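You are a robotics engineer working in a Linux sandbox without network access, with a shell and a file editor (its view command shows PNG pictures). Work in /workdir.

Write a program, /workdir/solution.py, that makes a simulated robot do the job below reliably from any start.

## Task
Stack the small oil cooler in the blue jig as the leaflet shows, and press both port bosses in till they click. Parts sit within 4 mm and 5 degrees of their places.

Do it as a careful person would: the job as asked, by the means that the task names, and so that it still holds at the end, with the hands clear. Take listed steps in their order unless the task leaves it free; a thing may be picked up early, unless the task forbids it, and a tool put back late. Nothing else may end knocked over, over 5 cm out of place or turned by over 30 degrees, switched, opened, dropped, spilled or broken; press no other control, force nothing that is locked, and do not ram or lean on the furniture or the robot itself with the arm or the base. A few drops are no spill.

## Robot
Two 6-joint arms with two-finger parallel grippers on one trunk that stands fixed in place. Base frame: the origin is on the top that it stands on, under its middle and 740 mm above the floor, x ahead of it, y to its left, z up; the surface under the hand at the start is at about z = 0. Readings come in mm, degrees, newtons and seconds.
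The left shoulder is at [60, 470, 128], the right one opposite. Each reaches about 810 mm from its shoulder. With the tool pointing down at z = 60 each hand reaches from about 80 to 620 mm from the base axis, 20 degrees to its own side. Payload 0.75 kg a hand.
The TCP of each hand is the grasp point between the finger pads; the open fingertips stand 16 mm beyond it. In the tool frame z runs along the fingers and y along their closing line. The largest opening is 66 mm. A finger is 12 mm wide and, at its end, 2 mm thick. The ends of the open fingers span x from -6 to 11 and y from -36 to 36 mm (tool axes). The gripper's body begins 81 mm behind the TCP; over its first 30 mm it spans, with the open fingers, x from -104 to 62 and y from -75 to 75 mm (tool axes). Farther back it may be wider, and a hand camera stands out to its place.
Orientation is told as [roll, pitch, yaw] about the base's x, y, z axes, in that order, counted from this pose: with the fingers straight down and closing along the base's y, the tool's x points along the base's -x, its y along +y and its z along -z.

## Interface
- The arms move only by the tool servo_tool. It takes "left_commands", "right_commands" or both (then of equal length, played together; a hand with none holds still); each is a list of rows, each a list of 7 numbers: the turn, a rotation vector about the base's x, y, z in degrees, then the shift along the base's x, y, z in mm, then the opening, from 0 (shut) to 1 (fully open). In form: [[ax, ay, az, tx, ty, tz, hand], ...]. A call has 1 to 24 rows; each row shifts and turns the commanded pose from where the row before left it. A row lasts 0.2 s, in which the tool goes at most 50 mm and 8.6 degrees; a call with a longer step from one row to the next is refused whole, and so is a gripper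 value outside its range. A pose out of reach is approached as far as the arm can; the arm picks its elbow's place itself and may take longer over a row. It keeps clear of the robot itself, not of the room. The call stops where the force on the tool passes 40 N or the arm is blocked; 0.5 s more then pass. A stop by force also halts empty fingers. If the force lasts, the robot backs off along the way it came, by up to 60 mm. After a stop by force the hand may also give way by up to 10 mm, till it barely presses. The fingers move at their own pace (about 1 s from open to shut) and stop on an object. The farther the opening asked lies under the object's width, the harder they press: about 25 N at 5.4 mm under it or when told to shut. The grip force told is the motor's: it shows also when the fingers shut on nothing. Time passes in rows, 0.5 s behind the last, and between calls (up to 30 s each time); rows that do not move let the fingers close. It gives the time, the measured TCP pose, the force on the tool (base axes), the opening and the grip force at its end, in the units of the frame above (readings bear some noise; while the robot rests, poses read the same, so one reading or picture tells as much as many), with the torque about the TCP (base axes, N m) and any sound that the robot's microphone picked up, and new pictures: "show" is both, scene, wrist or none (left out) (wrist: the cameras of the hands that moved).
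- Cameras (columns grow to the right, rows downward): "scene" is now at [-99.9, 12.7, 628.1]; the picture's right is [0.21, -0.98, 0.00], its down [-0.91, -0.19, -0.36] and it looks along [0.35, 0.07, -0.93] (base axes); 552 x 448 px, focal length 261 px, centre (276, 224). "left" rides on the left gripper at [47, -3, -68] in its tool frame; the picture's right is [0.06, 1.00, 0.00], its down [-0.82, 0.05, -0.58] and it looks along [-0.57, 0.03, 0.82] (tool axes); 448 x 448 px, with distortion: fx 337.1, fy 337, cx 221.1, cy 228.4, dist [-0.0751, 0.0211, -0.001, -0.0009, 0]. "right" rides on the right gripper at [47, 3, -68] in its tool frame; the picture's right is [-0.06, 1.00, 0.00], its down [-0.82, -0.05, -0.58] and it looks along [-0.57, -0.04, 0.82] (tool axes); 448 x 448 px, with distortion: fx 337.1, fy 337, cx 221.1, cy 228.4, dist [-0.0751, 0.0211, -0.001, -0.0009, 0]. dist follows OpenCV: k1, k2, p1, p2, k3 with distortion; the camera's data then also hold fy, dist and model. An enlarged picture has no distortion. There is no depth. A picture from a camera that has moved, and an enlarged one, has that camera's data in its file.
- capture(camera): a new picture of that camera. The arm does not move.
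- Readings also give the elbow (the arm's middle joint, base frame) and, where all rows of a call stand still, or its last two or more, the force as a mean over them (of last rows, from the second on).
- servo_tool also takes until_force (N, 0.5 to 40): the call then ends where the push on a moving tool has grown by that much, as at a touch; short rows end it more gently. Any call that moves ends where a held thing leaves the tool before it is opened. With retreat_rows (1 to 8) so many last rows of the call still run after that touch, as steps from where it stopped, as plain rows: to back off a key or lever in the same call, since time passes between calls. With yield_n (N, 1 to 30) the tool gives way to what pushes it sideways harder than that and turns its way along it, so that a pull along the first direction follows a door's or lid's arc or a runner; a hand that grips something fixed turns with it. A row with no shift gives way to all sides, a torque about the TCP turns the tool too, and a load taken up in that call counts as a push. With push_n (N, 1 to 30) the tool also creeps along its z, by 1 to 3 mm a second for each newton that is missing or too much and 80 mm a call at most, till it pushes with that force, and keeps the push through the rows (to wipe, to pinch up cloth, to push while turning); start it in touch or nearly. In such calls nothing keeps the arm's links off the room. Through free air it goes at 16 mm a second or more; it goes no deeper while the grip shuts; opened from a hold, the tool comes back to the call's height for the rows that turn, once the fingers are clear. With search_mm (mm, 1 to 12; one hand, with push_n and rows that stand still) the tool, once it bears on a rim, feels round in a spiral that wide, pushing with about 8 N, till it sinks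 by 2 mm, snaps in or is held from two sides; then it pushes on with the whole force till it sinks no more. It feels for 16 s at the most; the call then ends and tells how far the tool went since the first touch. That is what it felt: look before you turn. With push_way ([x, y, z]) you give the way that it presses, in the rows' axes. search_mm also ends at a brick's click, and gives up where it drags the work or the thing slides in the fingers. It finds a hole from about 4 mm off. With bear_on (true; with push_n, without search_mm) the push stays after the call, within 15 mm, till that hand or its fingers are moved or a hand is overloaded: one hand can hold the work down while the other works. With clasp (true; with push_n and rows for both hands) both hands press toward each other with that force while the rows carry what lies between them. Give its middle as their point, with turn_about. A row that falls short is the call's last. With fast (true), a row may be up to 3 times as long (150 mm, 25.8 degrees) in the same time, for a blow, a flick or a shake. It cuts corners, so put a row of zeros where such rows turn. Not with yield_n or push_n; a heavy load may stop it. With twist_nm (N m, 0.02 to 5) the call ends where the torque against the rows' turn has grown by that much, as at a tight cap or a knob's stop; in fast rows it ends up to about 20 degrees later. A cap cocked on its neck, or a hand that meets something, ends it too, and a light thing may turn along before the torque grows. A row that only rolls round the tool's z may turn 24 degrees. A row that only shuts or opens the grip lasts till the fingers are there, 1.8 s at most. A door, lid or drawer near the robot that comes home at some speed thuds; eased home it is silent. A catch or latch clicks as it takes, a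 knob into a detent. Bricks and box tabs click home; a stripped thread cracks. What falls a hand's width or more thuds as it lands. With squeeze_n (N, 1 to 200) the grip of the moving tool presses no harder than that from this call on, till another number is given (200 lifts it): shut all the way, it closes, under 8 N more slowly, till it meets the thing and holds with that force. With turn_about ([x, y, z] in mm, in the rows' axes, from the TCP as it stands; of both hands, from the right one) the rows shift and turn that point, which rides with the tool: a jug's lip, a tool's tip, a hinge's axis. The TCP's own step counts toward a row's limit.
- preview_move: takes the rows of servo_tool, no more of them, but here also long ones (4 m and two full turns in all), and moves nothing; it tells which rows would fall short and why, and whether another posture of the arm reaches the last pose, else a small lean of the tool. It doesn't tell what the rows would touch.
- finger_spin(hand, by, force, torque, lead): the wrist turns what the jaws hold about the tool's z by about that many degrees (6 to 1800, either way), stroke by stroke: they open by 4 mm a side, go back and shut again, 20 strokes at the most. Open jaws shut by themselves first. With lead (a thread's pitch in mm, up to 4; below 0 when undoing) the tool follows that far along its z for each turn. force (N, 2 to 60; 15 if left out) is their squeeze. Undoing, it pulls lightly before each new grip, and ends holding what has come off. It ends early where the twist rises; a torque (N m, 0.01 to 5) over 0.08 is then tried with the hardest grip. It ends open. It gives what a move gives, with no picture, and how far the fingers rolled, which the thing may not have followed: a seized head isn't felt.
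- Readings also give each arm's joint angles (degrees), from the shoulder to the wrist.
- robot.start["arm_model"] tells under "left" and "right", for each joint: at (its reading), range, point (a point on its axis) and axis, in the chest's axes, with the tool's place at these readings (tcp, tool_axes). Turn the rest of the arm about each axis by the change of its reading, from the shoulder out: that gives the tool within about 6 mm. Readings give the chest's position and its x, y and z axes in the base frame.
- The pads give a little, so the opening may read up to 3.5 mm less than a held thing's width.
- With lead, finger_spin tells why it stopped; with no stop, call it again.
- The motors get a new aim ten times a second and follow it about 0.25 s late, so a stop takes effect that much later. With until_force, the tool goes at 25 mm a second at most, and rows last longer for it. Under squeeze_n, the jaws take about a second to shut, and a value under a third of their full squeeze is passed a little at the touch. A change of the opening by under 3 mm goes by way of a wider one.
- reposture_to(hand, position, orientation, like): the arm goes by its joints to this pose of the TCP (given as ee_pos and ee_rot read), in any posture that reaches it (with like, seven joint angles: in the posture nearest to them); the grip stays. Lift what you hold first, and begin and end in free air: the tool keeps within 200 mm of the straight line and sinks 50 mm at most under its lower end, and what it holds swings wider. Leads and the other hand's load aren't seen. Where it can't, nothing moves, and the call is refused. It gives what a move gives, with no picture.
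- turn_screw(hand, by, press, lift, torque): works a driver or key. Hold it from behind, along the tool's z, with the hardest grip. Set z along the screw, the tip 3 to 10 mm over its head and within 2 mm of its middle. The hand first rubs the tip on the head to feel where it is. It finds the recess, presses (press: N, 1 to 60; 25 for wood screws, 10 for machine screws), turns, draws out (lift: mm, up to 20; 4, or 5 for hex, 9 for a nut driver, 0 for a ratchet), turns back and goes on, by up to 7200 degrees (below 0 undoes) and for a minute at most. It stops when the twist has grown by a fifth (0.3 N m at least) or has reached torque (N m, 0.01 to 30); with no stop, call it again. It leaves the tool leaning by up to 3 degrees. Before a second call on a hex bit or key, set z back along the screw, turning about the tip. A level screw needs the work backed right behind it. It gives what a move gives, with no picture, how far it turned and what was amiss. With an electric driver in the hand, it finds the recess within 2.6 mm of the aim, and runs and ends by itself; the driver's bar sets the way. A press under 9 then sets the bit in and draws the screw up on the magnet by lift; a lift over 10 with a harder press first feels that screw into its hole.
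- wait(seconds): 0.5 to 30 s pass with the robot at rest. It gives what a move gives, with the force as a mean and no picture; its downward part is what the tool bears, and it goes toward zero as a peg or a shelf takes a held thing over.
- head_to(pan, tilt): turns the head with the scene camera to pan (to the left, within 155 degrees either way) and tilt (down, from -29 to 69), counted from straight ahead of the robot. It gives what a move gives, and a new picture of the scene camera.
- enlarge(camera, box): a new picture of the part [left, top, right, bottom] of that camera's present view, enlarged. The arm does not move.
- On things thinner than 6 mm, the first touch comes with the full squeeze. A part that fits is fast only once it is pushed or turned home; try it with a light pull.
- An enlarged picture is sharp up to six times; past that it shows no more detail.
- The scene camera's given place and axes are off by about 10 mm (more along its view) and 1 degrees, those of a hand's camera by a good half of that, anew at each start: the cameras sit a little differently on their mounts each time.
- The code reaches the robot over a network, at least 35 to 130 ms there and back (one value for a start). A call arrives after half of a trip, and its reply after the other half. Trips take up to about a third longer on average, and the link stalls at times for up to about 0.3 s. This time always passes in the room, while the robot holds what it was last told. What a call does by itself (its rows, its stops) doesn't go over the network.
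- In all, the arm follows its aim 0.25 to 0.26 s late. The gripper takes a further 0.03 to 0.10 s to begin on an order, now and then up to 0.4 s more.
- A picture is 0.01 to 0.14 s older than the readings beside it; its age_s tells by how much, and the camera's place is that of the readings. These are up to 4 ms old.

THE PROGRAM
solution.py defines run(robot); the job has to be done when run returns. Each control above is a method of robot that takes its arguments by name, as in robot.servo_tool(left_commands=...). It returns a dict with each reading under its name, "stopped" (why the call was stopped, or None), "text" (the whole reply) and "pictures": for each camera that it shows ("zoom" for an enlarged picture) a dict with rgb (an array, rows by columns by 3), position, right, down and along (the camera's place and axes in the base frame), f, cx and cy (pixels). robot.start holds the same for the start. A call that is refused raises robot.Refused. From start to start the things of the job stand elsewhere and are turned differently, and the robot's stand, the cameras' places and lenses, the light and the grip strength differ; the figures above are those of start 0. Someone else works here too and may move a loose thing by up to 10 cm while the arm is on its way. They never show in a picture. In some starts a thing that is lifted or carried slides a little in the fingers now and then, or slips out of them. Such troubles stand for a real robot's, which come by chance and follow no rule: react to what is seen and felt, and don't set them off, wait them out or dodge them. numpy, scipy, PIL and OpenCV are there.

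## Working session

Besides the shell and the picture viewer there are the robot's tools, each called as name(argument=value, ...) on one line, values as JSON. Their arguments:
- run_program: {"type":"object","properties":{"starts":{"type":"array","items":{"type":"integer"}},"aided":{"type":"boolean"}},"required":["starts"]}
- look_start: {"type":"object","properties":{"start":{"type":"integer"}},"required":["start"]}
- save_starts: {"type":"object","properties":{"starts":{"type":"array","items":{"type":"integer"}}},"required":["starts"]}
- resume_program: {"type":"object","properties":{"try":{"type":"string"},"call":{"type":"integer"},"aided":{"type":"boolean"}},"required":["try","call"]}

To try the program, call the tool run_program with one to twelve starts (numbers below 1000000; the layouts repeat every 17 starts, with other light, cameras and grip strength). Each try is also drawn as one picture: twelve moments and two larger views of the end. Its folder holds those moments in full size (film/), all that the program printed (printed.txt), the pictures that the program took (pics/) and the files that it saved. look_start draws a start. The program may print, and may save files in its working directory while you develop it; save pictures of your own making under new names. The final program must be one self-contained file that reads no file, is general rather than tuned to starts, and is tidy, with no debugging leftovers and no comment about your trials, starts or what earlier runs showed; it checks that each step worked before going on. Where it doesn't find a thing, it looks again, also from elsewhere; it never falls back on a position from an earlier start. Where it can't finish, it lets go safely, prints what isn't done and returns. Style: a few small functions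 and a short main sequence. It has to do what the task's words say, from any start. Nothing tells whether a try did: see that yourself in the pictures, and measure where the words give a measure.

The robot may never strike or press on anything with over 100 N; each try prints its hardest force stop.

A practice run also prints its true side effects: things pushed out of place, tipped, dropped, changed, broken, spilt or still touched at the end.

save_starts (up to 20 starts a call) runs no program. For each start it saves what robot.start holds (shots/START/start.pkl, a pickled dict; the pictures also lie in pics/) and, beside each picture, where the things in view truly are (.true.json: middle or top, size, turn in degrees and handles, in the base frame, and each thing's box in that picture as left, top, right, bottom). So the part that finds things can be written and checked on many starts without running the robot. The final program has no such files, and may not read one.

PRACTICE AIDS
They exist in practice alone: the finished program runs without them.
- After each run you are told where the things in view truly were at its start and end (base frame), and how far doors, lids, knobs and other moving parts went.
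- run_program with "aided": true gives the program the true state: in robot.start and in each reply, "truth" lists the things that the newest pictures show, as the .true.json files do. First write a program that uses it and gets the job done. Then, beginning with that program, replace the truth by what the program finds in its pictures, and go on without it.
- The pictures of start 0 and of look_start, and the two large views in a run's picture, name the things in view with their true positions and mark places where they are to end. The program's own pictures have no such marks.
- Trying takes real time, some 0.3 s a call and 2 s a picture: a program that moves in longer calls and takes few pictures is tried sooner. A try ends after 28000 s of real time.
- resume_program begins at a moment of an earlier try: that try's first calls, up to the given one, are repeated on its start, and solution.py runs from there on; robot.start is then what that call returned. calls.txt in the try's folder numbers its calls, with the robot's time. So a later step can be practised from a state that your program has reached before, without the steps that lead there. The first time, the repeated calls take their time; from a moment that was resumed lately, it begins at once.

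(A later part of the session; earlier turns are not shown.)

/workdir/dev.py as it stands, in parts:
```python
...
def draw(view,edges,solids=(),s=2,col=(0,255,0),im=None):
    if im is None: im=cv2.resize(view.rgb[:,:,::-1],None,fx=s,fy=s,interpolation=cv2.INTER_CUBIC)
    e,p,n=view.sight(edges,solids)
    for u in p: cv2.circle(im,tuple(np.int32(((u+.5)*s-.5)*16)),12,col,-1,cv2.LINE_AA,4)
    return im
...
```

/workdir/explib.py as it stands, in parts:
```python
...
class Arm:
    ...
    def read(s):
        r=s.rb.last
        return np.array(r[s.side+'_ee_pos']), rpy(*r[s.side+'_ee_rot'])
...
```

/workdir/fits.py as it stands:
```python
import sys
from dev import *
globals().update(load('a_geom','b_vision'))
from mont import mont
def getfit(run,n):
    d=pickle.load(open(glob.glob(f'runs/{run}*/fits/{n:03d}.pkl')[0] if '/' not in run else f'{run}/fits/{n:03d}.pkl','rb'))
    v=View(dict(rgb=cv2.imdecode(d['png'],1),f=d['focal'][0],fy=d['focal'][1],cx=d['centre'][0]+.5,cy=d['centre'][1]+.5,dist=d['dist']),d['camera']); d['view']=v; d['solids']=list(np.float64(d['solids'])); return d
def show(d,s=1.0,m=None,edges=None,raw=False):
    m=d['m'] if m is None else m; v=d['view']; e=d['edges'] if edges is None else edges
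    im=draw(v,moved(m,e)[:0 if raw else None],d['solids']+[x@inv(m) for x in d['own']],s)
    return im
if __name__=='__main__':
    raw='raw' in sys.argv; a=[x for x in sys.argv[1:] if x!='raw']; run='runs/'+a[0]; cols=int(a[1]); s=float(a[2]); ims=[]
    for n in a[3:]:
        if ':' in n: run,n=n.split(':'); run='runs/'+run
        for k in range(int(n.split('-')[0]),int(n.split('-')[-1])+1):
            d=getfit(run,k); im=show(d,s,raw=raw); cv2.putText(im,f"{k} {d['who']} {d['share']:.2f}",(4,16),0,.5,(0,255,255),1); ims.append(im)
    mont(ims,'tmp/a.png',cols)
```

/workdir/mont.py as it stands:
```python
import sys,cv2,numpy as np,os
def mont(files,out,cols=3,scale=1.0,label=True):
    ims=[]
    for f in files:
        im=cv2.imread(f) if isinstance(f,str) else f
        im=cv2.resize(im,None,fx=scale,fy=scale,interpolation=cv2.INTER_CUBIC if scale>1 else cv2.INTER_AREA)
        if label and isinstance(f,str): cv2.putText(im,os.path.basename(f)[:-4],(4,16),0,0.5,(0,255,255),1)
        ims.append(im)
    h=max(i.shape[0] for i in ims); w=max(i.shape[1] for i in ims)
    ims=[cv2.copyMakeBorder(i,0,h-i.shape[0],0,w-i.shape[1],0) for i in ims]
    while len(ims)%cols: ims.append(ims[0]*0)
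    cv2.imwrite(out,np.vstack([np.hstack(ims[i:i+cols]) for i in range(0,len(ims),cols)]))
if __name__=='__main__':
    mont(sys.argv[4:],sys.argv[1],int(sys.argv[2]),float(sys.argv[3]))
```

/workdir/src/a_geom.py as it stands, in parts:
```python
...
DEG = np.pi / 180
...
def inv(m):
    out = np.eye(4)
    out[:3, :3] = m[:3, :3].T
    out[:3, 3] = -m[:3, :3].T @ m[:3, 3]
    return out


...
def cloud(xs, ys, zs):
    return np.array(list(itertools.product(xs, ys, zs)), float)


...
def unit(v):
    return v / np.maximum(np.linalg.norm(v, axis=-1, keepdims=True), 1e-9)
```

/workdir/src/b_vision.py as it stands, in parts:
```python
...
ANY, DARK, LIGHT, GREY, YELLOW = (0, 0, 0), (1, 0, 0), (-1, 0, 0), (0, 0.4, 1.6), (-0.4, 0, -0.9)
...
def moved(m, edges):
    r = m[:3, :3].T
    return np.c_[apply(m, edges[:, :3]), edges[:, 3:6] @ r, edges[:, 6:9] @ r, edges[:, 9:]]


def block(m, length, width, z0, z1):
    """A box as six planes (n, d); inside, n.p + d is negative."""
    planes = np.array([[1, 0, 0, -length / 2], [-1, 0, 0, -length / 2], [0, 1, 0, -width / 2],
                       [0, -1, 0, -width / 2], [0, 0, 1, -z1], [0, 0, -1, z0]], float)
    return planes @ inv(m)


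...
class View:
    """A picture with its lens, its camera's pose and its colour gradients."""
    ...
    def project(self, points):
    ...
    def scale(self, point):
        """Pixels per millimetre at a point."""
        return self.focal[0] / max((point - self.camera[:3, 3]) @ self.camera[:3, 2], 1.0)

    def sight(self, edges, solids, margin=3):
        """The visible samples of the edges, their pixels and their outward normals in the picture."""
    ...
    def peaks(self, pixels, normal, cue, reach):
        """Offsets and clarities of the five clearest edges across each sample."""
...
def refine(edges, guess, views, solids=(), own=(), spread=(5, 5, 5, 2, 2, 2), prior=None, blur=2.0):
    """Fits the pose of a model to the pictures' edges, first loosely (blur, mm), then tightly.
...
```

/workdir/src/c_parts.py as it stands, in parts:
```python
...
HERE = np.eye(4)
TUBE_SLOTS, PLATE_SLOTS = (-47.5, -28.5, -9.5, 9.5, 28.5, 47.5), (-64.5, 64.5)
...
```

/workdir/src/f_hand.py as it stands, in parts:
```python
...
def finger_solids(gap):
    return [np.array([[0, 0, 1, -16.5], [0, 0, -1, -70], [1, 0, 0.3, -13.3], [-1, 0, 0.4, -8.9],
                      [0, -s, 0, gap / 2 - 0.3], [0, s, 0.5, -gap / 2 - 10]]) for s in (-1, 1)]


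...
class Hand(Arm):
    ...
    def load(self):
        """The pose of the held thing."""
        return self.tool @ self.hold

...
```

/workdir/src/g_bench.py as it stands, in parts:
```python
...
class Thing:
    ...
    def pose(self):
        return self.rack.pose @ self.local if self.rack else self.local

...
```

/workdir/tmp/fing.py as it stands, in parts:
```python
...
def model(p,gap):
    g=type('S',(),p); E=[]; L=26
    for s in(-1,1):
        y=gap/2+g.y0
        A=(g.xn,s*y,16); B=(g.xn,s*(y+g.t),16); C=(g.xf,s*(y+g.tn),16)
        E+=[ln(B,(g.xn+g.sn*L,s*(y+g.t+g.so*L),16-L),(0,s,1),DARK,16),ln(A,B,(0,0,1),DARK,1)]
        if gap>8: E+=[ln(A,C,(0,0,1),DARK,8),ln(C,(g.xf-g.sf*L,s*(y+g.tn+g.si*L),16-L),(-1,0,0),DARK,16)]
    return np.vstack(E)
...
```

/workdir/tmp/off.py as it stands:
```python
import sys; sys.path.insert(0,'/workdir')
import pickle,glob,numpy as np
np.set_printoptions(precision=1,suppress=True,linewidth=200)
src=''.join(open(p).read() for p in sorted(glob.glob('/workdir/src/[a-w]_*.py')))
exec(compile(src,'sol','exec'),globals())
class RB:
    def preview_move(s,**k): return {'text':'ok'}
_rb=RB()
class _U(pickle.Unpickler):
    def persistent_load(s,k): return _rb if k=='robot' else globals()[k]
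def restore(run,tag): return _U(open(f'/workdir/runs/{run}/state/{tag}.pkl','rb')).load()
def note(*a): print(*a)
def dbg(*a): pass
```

View /workdir/tmp/a.png

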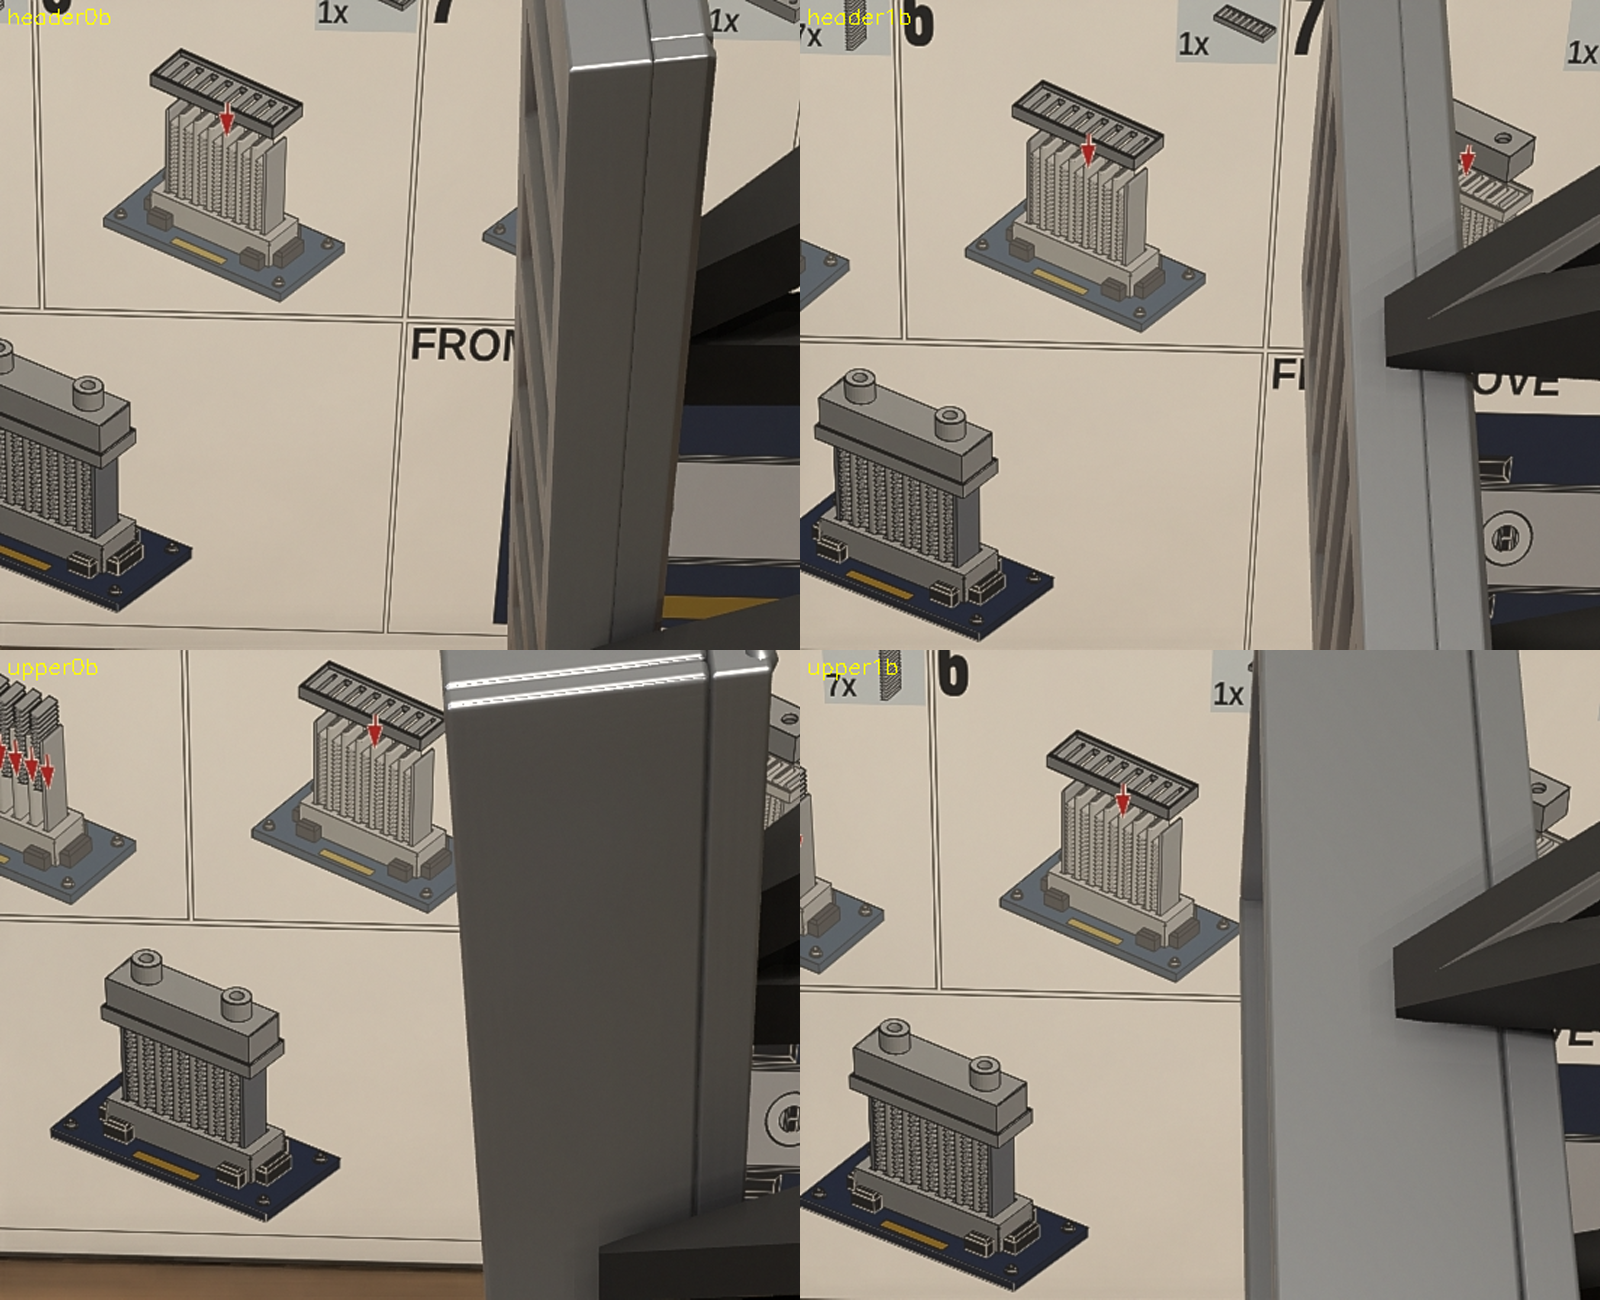

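```bash
cd /workdir; cat > tmp/cal.py <<'E'
exec(open('/workdir/tmp/off.py').read())
from fits import getfit,show,mont,draw
np.set_printoptions(precision=2)
def kv(n,run='019_start8'):
    d=pickle.load(open(f'runs/{run}/keep/{n}.pkl','rb'))
    v=View(dict(rgb=d['rgb'],f=d['focal'][0],fy=d['focal'][1],cx=d['centre'][0]+.5,cy=d['centre'][1]+.5,dist=d.get('dist',np.zeros(5))),d['camera'])
    back=inv(d['tool']); return v,d['load'],[s@back for s in finger_solids(d['gap']+2)]
def ln(a,b,n,out=(0,0,0),cue=ANY):
    a,b=np.array(a,float),np.array(b,float); t=(np.arange(n)+1)/(n+1)
    return np.c_[a+t[:,None]*(b-a),np.tile(np.r_[unit(b-a),out,cue],(n,1))]
def rc(x,y,z,L,W,n=30,k=10):
    a,b=L/2,W/2
    return np.vstack([ln((x-a,y+s*b,z),(x+a,y+s*b,z),n) for s in(-1,1)]+[ln((x+s*a,y-b,z),(x+s*a,y+b,z),k) for s in(-1,1)])
def up(L,W,z0,z1,n=5): return np.vstack([ln((s*L/2,t*W/2,z0),(s*L/2,t*W/2,z1),n) for s in(-1,1) for t in(-1,1)])
def calibrate(model,p,obs,widths=(1.2,.8,.5,.35,.25,.2,.15,.15,.15)):
    keys=list(p); poses=[o[1] for o in obs]
    for w in widths:
        e,own=model(**p); de=[(model(**{**p,k:p[k]+.01})[0][:,:3]-e[:,:3])*100 for k in keys]
        n=len(keys); H=np.eye(n+6*len(obs))*np.r_[np.ones(n)*.3,np.ones(6*len(obs))*.05]; g=np.zeros(len(H)); sh=[]
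        for i,((v,_,sol),m) in enumerate(zip(obs,poses)):
            E=moved(m,e); E2=np.c_[E,np.arange(len(E))]
            ee,px,nm=v.sight(E2,list(sol)+[s@inv(m) for s in own])
            if len(ee)<5: continue
            idx=ee[:,-1].astype(int); sg=max(.9,w*v.scale(m[:3,3]))
            off,cl=v.peaks(px,nm,ee[:,9:12],2.5*sg); od=cl**2*np.exp(-.5*(off/sg)**2); tot=od.sum(1); o=(od*off).sum(1)/(tot+1e-9); wt=tot/(tot+.04); sh.append(wt.mean())
            pull=np.stack([((v.project(ee[:,:3]+.01*a)-px)*nm).sum(1)*100 for a in m[:3,:3].T],1)
            J=np.zeros((len(ee),len(H)))
            for k in range(n): J[:,k]=(pull*de[k][idx]).sum(1)
            J[:,n+6*i:n+6*i+6]=np.c_[pull,np.cross(e[idx,:3],pull)*DEG]
            W=J.T*wt/sg**2; H+=W@J; g+=W@o
        d=np.linalg.solve(H,g)
        p={k:p[k]+d[j] for j,k in enumerate(keys)}; poses=[m@pose(*d[n+6*i:n+6*i+6]) for i,m in enumerate(poses)]
    sd=np.sqrt(np.diag(np.linalg.inv(H)))[:n]*3
    print({k:f'{p[k]:.2f}±{s:.2f}' for k,s in zip(keys,sd)},np.array(sh))
    return p,poses
def start(model,p,obs,lo=0.55):
    e,own=model(**p); out=[]
    for v,m,sol in obs:
        best=max((refine(e,m@pose(*s),[v],[],own,(15,15,15,5,5,5),m,blur=3) for s in cloud((-12,-4,4,12),(-12,-4,4,12),(-12,-4,4,12))),key=lambda r:r[1])
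        if best[1]>lo: out.append((v,best[0],[s@m@inv(best[0]) for s in sol]))
    print(len(out),'of',len(obs)); return out
def pics(model,p,obs,poses,s=1,cols=3):
    e,own=model(**p); mont([draw(v,moved(m,e),list(sol)+[o@inv(m) for o in own],s) for (v,_,sol),m in zip(obs,poses)],'tmp/a.png',cols)
E
cat > tmp/t.py <<'E'
exec(open('/workdir/tmp/cal.py').read())
def header(W,H,F,mx,my,px):
    e=[rc(0,0,0,160,W),rc(0,0,F,160,W),rc(0,0,H,160,W),up(160,W,0,H)]+[rc(x,0,0,mx,my,2,8) for x in TUBE_SLOTS]+[rc(x,0,0,px,my,2,8) for x in PLATE_SLOTS]
    return np.vstack(e),[block(HERE,159.4,W-.6,.3,H-.3)]
p=dict(W=54,H=14,F=8,mx=12.5,my=40.5,px=8.5)
obs=start(header,p,[kv(f'header{k}{b}') for k in range(5) for b in('','b')])
p,poses=calibrate(header,p,obs)
def cover(L,H,F,r,px):
    e=[rc(0,0,0.7,L,47),rc(0,0,F,L,47),rc(0,0,H,L,47),up(L,47,1,H,8)]
    return np.vstack(e),[block(HERE,L-.6,46.4,1,H-.3)]
p2=dict(L=153,H=32,F=26,r=9,px=48)
obs2=start(cover,p2,[kv(f'upper{k}{b}') for k in range(5) for b in('','b')])
p2,poses2=calibrate(cover,p2,obs2)
pics(cover,p2,obs2[:6],poses2)
E
python3 tmp/t.py
```

```text
7 of 10
{'W': '51.89±0.47', 'H': '13.58±0.17', 'F': '9.06±0.14', 'mx': '13.03±0.14', 'my': '38.95±0.43', 'px': '8.81±0.25'} [0.63 0.78 0.76 0.71 0.63 0.75 0.86]
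10 of 10
{'L': '155.69±0.99', 'H': '32.23±0.34', 'F': '26.34±0.28', 'r': '9.00±5.48', 'px': '48.00±5.48'} [0.89 0.9  0.74 0.78 0.8  0.76 0.81 0.86 0.9  0.91]
```

```bash
cd /workdir; ls; wc -l src/*; cat build.py res.sh ed.py
```

```text
__pycache__
build.py
dev.py
ed.py
explib.py
fits.py
kin.py
mont.py
pics
res.sh
runs
shots
solution.py
src
src_old1
start0
tmp
   57 src/a_geom.py
  255 src/b_vision.py
  127 src/c_parts.py
  178 src/d_arm.py
   43 src/e_find.py
   87 src/f_hand.py
  116 src/g_bench.py
  112 src/h_plan.py
  200 src/i_act.py
   29 src/j_main.py
   20 src/x_ctl.py
   50 src/x_dbg.py
   26 src/x_exp.py
   10 src/x_res.py
 1310 total
import sys,glob
parts=sorted(glob.glob('/workdir/src/[a-w]_*.py'))+[f'/workdir/src/{p}.py' for p in sys.argv[1:]]
open('/workdir/solution.py','w').write(''.join(open(p).read() for p in parts))
#!/bin/bash
# res.sh run first last
cd /workdir; python3 build.py x_res x_dbg; echo "RUN,FIRST,LAST='$1',$2,$3" >> solution.py; grep "checkpoint $2\$" runs/$1/log.txt
def sub(f,a,b,n=1):
    p='/workdir/src/'+f; s=open(p).read(); assert a in s,(f,a); open(p,'w').write(s.replace(a,b,n))
def swap(f,name,new):
    """replace a def (top-level or method) by new text"""
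    import re
    p='/workdir/src/'+f; s=open(p).read()
    m=re.search(r'^( *)def '+name+r'\(',s,re.M); assert m,(f,name); ind=len(m.group(1))
    lines=s[m.start():].split('\n'); k=1
    while k<len(lines) and (not lines[k].strip() or len(lines[k])-len(lines[k].lstrip())>ind): k+=1
    while not lines[k-1].strip(): k-=1
    open(p,'w').write(s[:m.start()]+'\n'.join(([new.strip('\n')] if new.strip() else [])+lines[k if new.strip() else k+(1 if ind else 2):]))
```

```bash
cd /workdir; cat src/a_geom.py src/b_vision.py
```

```text
import itertools

import cv2
import numpy as np
from scipy.spatial.transform import Rotation

cv2.setNumThreads(1)
DEG = np.pi / 180


# ---------------------------------------------------------------- poses (4 x 4, mm)

def pose(x=0.0, y=0.0, z=0.0, rx=0.0, ry=0.0, rz=0.0):
    """A shift and a rotation vector in degrees, as a matrix."""
    m = np.eye(4)
    m[:3, :3] = cv2.Rodrigues(np.array([rx, ry, rz], float) * DEG)[0]
    m[:3, 3] = x, y, z
    return m


def twist(m):
    """The six numbers that pose() takes."""
    return np.r_[m[:3, 3], Rotation.from_matrix(m[:3, :3]).as_rotvec(degrees=True)]


def inv(m):
    out = np.eye(4)
    out[:3, :3] = m[:3, :3].T
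    out[:3, 3] = -m[:3, :3].T @ m[:3, 3]
    return out


def apply(m, points):
    return np.asarray(points, float) @ m[:3, :3].T + m[:3, 3]


def yaw_of(m):
    return np.arctan2(m[1, 0], m[0, 0]) / DEG


def frame(position, *axes):
    m = np.eye(4)
    m[:3, :3] = Rotation.from_matrix(np.column_stack(axes)).as_matrix()
    m[:3, 3] = position
    return m


def cloud(xs, ys, zs):
    return np.array(list(itertools.product(xs, ys, zs)), float)


def raised(m, height):
    return pose(z=height) @ m


def unit(v):
    return v / np.maximum(np.linalg.norm(v, axis=-1, keepdims=True), 1e-9)


# ---------------------------------------------------------------- outlines and their fit to pictures

# What a picture does on crossing an edge outward, as a direction in Lab colour; ANY takes every contrast.
ANY, DARK, LIGHT, GREY, YELLOW = (0, 0, 0), (1, 0, 0), (-1, 0, 0), (0, 0.4, 1.6), (-0.4, 0, -0.9)
ALIKE = 12      # so many samples of an outline err alike


def line(a, b, out=(0, 0, 0), cue=ANY, step=3.0, trim=1.0):
    """Samples of an edge; each row holds a point, the tangent, the outward side and the colour cue."""
    a, b = np.array(a, float), np.array(b, float)
    length = np.linalg.norm(b - a)
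    n = max(1, round((length - 2 * trim) / step))
    along = trim + (np.arange(n) + 0.5) / n * (length - 2 * trim)
    tangent = (b - a) / length
    return np.c_[a + along[:, None] * tangent, np.tile(np.r_[tangent, out, cue], (n, 1))]


def rectangle(x, y, z, length, width, cue=ANY, step=3.0, trim=1.0):
    a, b = length / 2, width / 2
    return np.vstack([line((x - a, y + s * b, z), (x + a, y + s * b, z), (0, s, 0), cue, step, trim) for s in (-1, 1)]
                     + [line((x + s * a, y - b, z), (x + s * a, y + b, z), (s, 0, 0), cue, step, trim) for s in (-1, 1)])


def uprights(length, width, z0, z1, cue=ANY, step=3.0):
    return np.vstack([line((s * length / 2, t * width / 2, z0), (s * length / 2, t * width / 2, z1), (s, t, 0), cue, step)
                      for s in (-1, 1) for t in (-1, 1)])


def circle(x, y, z, radius, cue=ANY, n=24):
    a = np.arange(n) * 2 * np.pi / n
    out = np.c_[np.cos(a), np.sin(a), 0 * a]
    return np.c_[out * radius + (x, y, z), np.cross((0, 0, 1), out), out, np.tile(cue, (n, 1))]


def moved(m, edges):
    r = m[:3, :3].T
    return np.c_[apply(m, edges[:, :3]), edges[:, 3:6] @ r, edges[:, 6:9] @ r, edges[:, 9:]]


def block(m, length, width, z0, z1):
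    """A box as six planes (n, d); inside, n.p + d is negative."""
    planes = np.array([[1, 0, 0, -length / 2], [-1, 0, 0, -length / 2], [0, 1, 0, -width / 2],
                       [0, -1, 0, -width / 2], [0, 0, 1, -z1], [0, 0, -1, z0]], float)
    return planes @ inv(m)


def hidden(points, eye, solids):
    """Which points lie behind one of the convex solids."""
    if not len(solids):
        return np.zeros(len(points), bool)
    planes = np.array(solids)
    start = planes[..., :3] @ points.T + planes[..., 3:]
    rate = (planes[..., :3] @ eye + planes[..., 3])[..., None] - start
    t = -start / np.where(abs(rate) < 1e-9, 1e-9, rate)
    enter = np.where(rate < 0, t, 0).max(1).clip(0)
    leave = np.where(rate >= 0, t, 1).min(1).clip(None, 1)
    return (enter < leave).any(0)


class View:
    """A picture with its lens, its camera's pose and its colour gradients."""

    def __init__(self, picture, camera=None):
        self.rgb = picture["rgb"]
        self.camera = camera if camera is not None else frame(
            picture["position"], picture["right"], picture["down"], picture["along"])
        self.focal = np.array([picture["f"], picture.get("fy", picture["f"])])
        self.centre = np.array([picture["cx"], picture["cy"]]) - 0.5
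        self.dist = np.array(picture.get("dist", np.zeros(5)), float)
        self.size = np.array(self.rgb.shape[1::-1])
        lab = cv2.cvtColor(self.rgb.astype("f4") / 255, cv2.COLOR_RGB2Lab)
        self.lab = lab * np.float32([2.0, 2.5, 2.5])
        smooth = cv2.GaussianBlur(self.lab, (0, 0), 0.8)
        self.slopes = [cv2.Scharr(smooth, cv2.CV_32F, *d, scale=1 / 32) for d in ((1, 0), (0, 1))]

    def project(self, points):
        local = (points - self.camera[:3, 3]) @ self.camera[:3, :3]
        xy = (local[..., :2] / np.maximum(local[..., 2:], 1.0)).clip(-3, 3)
        if self.dist.any():
            k1, k2, p1, p2, k3 = self.dist
            x, y, r2 = xy[..., :1], xy[..., 1:], (xy ** 2).sum(-1, keepdims=True).clip(None, 1.5)
            xy = xy * (1 + r2 * (k1 + r2 * (k2 + r2 * k3))) + 2 * (p2 * x + p1 * y) * xy + r2 * (p2, p1)
        return xy * self.focal + self.centre

    def inside(self, pixels, margin=3):
        return ((pixels > margin) & (pixels < self.size - 1 - margin)).all(-1)

    def box(self, points):
        """The part of the picture, in its own proportions, that holds the points."""
        pixels = self.project(np.array(points, float))
        half = self.size / 2 * np.clip((np.ptp(pixels, axis=0) / self.size).max(), 1 / 6, 1)
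        middle = np.clip((pixels.min(0) + pixels.max(0)) / 2, half, self.size - half)
        return [int(round(v)) for v in (*(middle - half), *(middle + half))]

    def scale(self, point):
        """Pixels per millimetre at a point."""
        return self.focal[0] / max((point - self.camera[:3, 3]) @ self.camera[:3, 2], 1.0)

    def sight(self, edges, solids, margin=3):
        """The visible samples of the edges, their pixels and their outward normals in the picture."""
        pixels = self.project(edges[:, :3])
        keep = self.inside(pixels, margin)
        keep[keep] = ~hidden(edges[keep, :3], self.camera[:3, 3], solids)
        edges, pixels = edges[keep], pixels[keep]
        normal = unit(self.project(edges[:, :3] + 0.1 * edges[:, 3:6]) - pixels)[:, ::-1] * (1, -1)
        side = ((self.project(edges[:, :3] + 0.1 * edges[:, 6:9]) - pixels) * normal).sum(1)
        return edges, pixels, normal * np.where(side < 0, -1, 1)[:, None]

    def contrast(self, pixels, normal, cue):
        """How clearly (0 to 1) an edge of that direction and cue runs through each pixel; pixels is N x K x 2."""
        gx, gy = (cv2.remap(g, pixels.astype("f4"), None, cv2.INTER_LINEAR) for g in self.slopes)
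        nx, ny = (normal[:, i, None, None].astype("f4") for i in (0, 1))
        across, along = gx * nx + gy * ny, gy * nx - gx * ny
        size = np.sqrt(np.einsum("nkc,nkc->nk", across, across))
        cued = np.einsum("nkc,nc->nk", across, cue.astype("f4"))
        strength = np.where(cue.any(1)[:, None], cued, size) - 0.7 * np.sqrt(np.einsum("nkc,nkc->nk", along, along))
        strength = (strength - 0.7).clip(0)
        return strength / (strength + 6)

    def peaks(self, pixels, normal, cue, reach):
        """Offsets and clarities of the five clearest edges across each sample."""
        steps = np.arange(-int(reach) - 4, int(reach) + 5)
        c = self.contrast(pixels[:, None] + steps[:, None] * normal[:, None], normal, cue)
        left, mid, right = c[:, :-2], c[:, 1:-1], c[:, 2:]
        clarity = mid * ((mid > left) & (mid >= right))
        offset = steps[1:-1] + 0.5 * (right - left) / np.maximum(2 * mid - left - right, 1e-6)
        best = np.argsort(-clarity, 1)[:, :5]
        return np.take_along_axis(offset, best, 1).clip(-999, 999), np.take_along_axis(clarity, best, 1)


def matches(view, edges, solids, blur):
    """For the visible samples: their points, normals, offsets to the picture's edges, and weights."""
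    edges, pixels, normal = view.sight(edges, solids)
    if not len(edges):
        return None
    offset, clarity = view.peaks(pixels, normal, edges[:, 9:], 2.5 * blur)
    odds = clarity ** 2 * np.exp(-0.5 * (offset / blur) ** 2)
    total = odds.sum(1)
    return edges[:, :3], normal, (odds * offset).sum(1) / (total + 1e-9), total / (total + 0.04)


def refine(edges, guess, views, solids=(), own=(), spread=(5, 5, 5, 2, 2, 2), prior=None, blur=2.0):
    """Fits the pose of a model to the pictures' edges, first loosely (blur, mm), then tightly.

    spread is how far the pose may be from the prior, in the model's axes; own are the model's solids, which move
    with it. Gives the pose, the share of the visible outline that was found, and the pose's covariance.
    """
    prior = guess if prior is None else prior
    stiffness = np.linalg.inv(covariance(spread))
    for width in np.r_[np.geomspace(blur, 0.25, 7), 0.25, 0.25]:
        hessian, gradient, weights = stiffness.copy(), stiffness @ twist(inv(guess) @ prior), []
        placed, blocking = moved(guess, edges), list(solids) + [s @ inv(guess) for s in own]
        for view in views:
            sigma = max(0.9, width * view.scale(placed[:, :3].mean(0)))
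            found = matches(view, placed, blocking, sigma)
            if found is None:
                continue
            points, normal, offset, weight = found
            pixels = view.project(points)
            pull = np.stack([((view.project(points + 0.01 * axis) - pixels) * normal).sum(1) * 100
                             for axis in guess[:3, :3].T], 1)
            jacobian = np.c_[pull, np.cross(apply(inv(guess), points), pull) * DEG]
            weighted = jacobian.T * weight / (1.5 * sigma) ** 2
            hessian += weighted @ jacobian
            gradient += weighted @ offset
            weights.extend(weight)
        guess = guess @ pose(*np.linalg.solve(hessian, gradient))
    share = np.mean(weights) if len(weights) >= 8 else 0.0
    return guess, share, np.linalg.inv(stiffness + (hessian - stiffness) / ALIKE)


def covariance(spread):
    return spread if np.ndim(spread) == 2 else np.diag(np.square(np.array(spread, float)))


def fit(edges, guess, view, solids, own, spread):
    """Like refine, from as many starts as the spread calls for."""
    spread = covariance(spread)
    sizes, ways = np.linalg.eigh(spread[:3, :3])
    shifts = cloud(*[(0, -1.4 * s, 1.4 * s) if s > 2.4 else [0] for s in np.sqrt(sizes)]) @ ways.T
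    shifts = shifts[abs(shifts @ unit((guess[:3, 3] - view.camera[:3, 3]) @ guess[:3, :3])).argsort()][:13]
    turns = cloud(*[s * np.arange(-2, 3) if s > 4 else [0] for s in np.sqrt(np.diag(spread)[3:])])

    def worth(found):
        change = twist(inv(guess) @ found[0])
        return found[1] - 0.01 * change @ np.linalg.solve(spread, change)

    blur = np.sqrt(sizes[-1]).clip(1.2, 2.5)
    m, share, doubt = max((refine(edges, guess @ pose(*shift, *turn), [view], solids, own, spread, guess, blur)
                           for shift in shifts for turn in turns), key=worth)
    change = twist(inv(guess) @ m)
    return guess @ pose(*(change - (1 - 1 / ALIKE) * doubt @ np.linalg.solve(spread, change))), share, doubt


class Plan:
    """A level patch at height z as the views show it from above, for trying a model at every place in it."""

    def __init__(self, views, middle, half, z, cell, solids=()):
        self.z, self.cell, self.eye, self.maps, self.layers = z, cell, views[0].camera[:3, 3], {}, []
        self.half = np.int32(np.ceil(np.ones(2) * half / cell))
        self.middle = np.array(middle[:2], float)
        x, y = np.meshgrid(*(m + cell * np.arange(-h, h + 1) for m, h in zip(self.middle, self.half)), indexing="ij")
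        points = np.dstack([x, y, np.full_like(x, z)])
        free = ~hidden(points[::4, ::4].reshape(-1, 3), self.eye, solids).reshape(x[::4, ::4].shape)
        free = cv2.resize(cv2.erode(np.uint8(free), None), x.shape[::-1]) > 0
        for view in views:
            pixels = view.project(points).astype("f4")
            source = cv2.GaussianBlur(view.lab, (0, 0), max(0.4, 0.4 * cell * view.scale(np.r_[self.middle, z])))
            lab = cv2.remap(source, pixels, None, cv2.INTER_LINEAR, borderMode=cv2.BORDER_REPLICATE)
            slopes = [cv2.Scharr(lab, cv2.CV_32F, *d, scale=1 / 32) for d in ((0, 1), (1, 0))]
            self.layers.append((*slopes, view.inside(pixels) & free))

    def contrast(self, cue, sector):
        sector %= 16 if any(cue) else 8
        if (cue, sector) not in self.maps:
            c, s = np.float32(np.cos(sector * np.pi / 8)), np.float32(np.sin(sector * np.pi / 8))
            best = 0
            for gx, gy, seen in self.layers:
                across, along = gx * c + gy * s, gy * c - gx * s
                size = across @ np.float32(cue) if any(cue) else np.sqrt(np.einsum("ijc,ijc->ij", across, across))
                size = (size - 0.7 * np.sqrt(np.einsum("ijc,ijc->ij", along, along)) - 1).clip(0) * seen
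                best = np.maximum(best, size / (size + 6))
            self.maps[cue, sector] = cv2.GaussianBlur(cv2.dilate(best, None), (0, 0), 0.7)
        return self.maps[cue, sector]

    def search(self, edges, guess, span, turns, own=(), count=4, apart=8.0):
        """The best few (score, pose) within span of the guess, which stands at the patch's middle."""
        span = np.int32(np.ones(2) * span / self.cell)
        scores = np.zeros((len(turns), *(2 * span + 1)), "f4")
        for score, turn in zip(scores, turns):
            m = guess @ pose(rz=turn)
            placed = moved(m, edges)
            placed = placed[~hidden(placed[:, :3], self.eye, [s @ inv(m) for s in own])]
            flat, ahead, aside = (self.onto(placed[:, :3] + 0.1 * d) for d in (0, placed[:, 3:6], placed[:, 6:9]))
            normal = unit(ahead - flat)[:, ::-1] * (1, -1)
            normal *= np.where(((aside - flat) * normal).sum(1) < 0, -1, 1)[:, None]
            sectors = np.int32(np.round(np.arctan2(normal[:, 1], normal[:, 0]) * 8 / np.pi))
            corners = np.int32(np.round((flat - self.middle) / self.cell)) + self.half - span
            for (i, j), sector, cue in zip(corners, sectors, placed[:, 9:]):
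                if min(i, j) >= 0 and i <= 2 * (self.half - span)[0] and j <= 2 * (self.half - span)[1]:
                    score += self.contrast(tuple(cue), sector)[i:i + score.shape[0], j:j + score.shape[1]]
            score /= max(len(placed), 1)
        top, found, r = scores.max(0), [], int(apart / self.cell)
        for _ in range(count):
            i, j = np.unravel_index(top.argmax(), top.shape)
            shift = (np.array([i, j]) - span) * self.cell
            found.append((top[i, j], pose(*shift) @ guess @ pose(rz=turns[scores[:, i, j].argmax()])))
            top[max(0, i - r):i + r + 1, max(0, j - r):j + r + 1] = 0
        return found

    def onto(self, points):
        ray = points - self.eye
        return self.eye[:2] + ray[:, :2] * ((self.z - self.eye[2]) / np.minimum(ray[:, 2:], -1))
```

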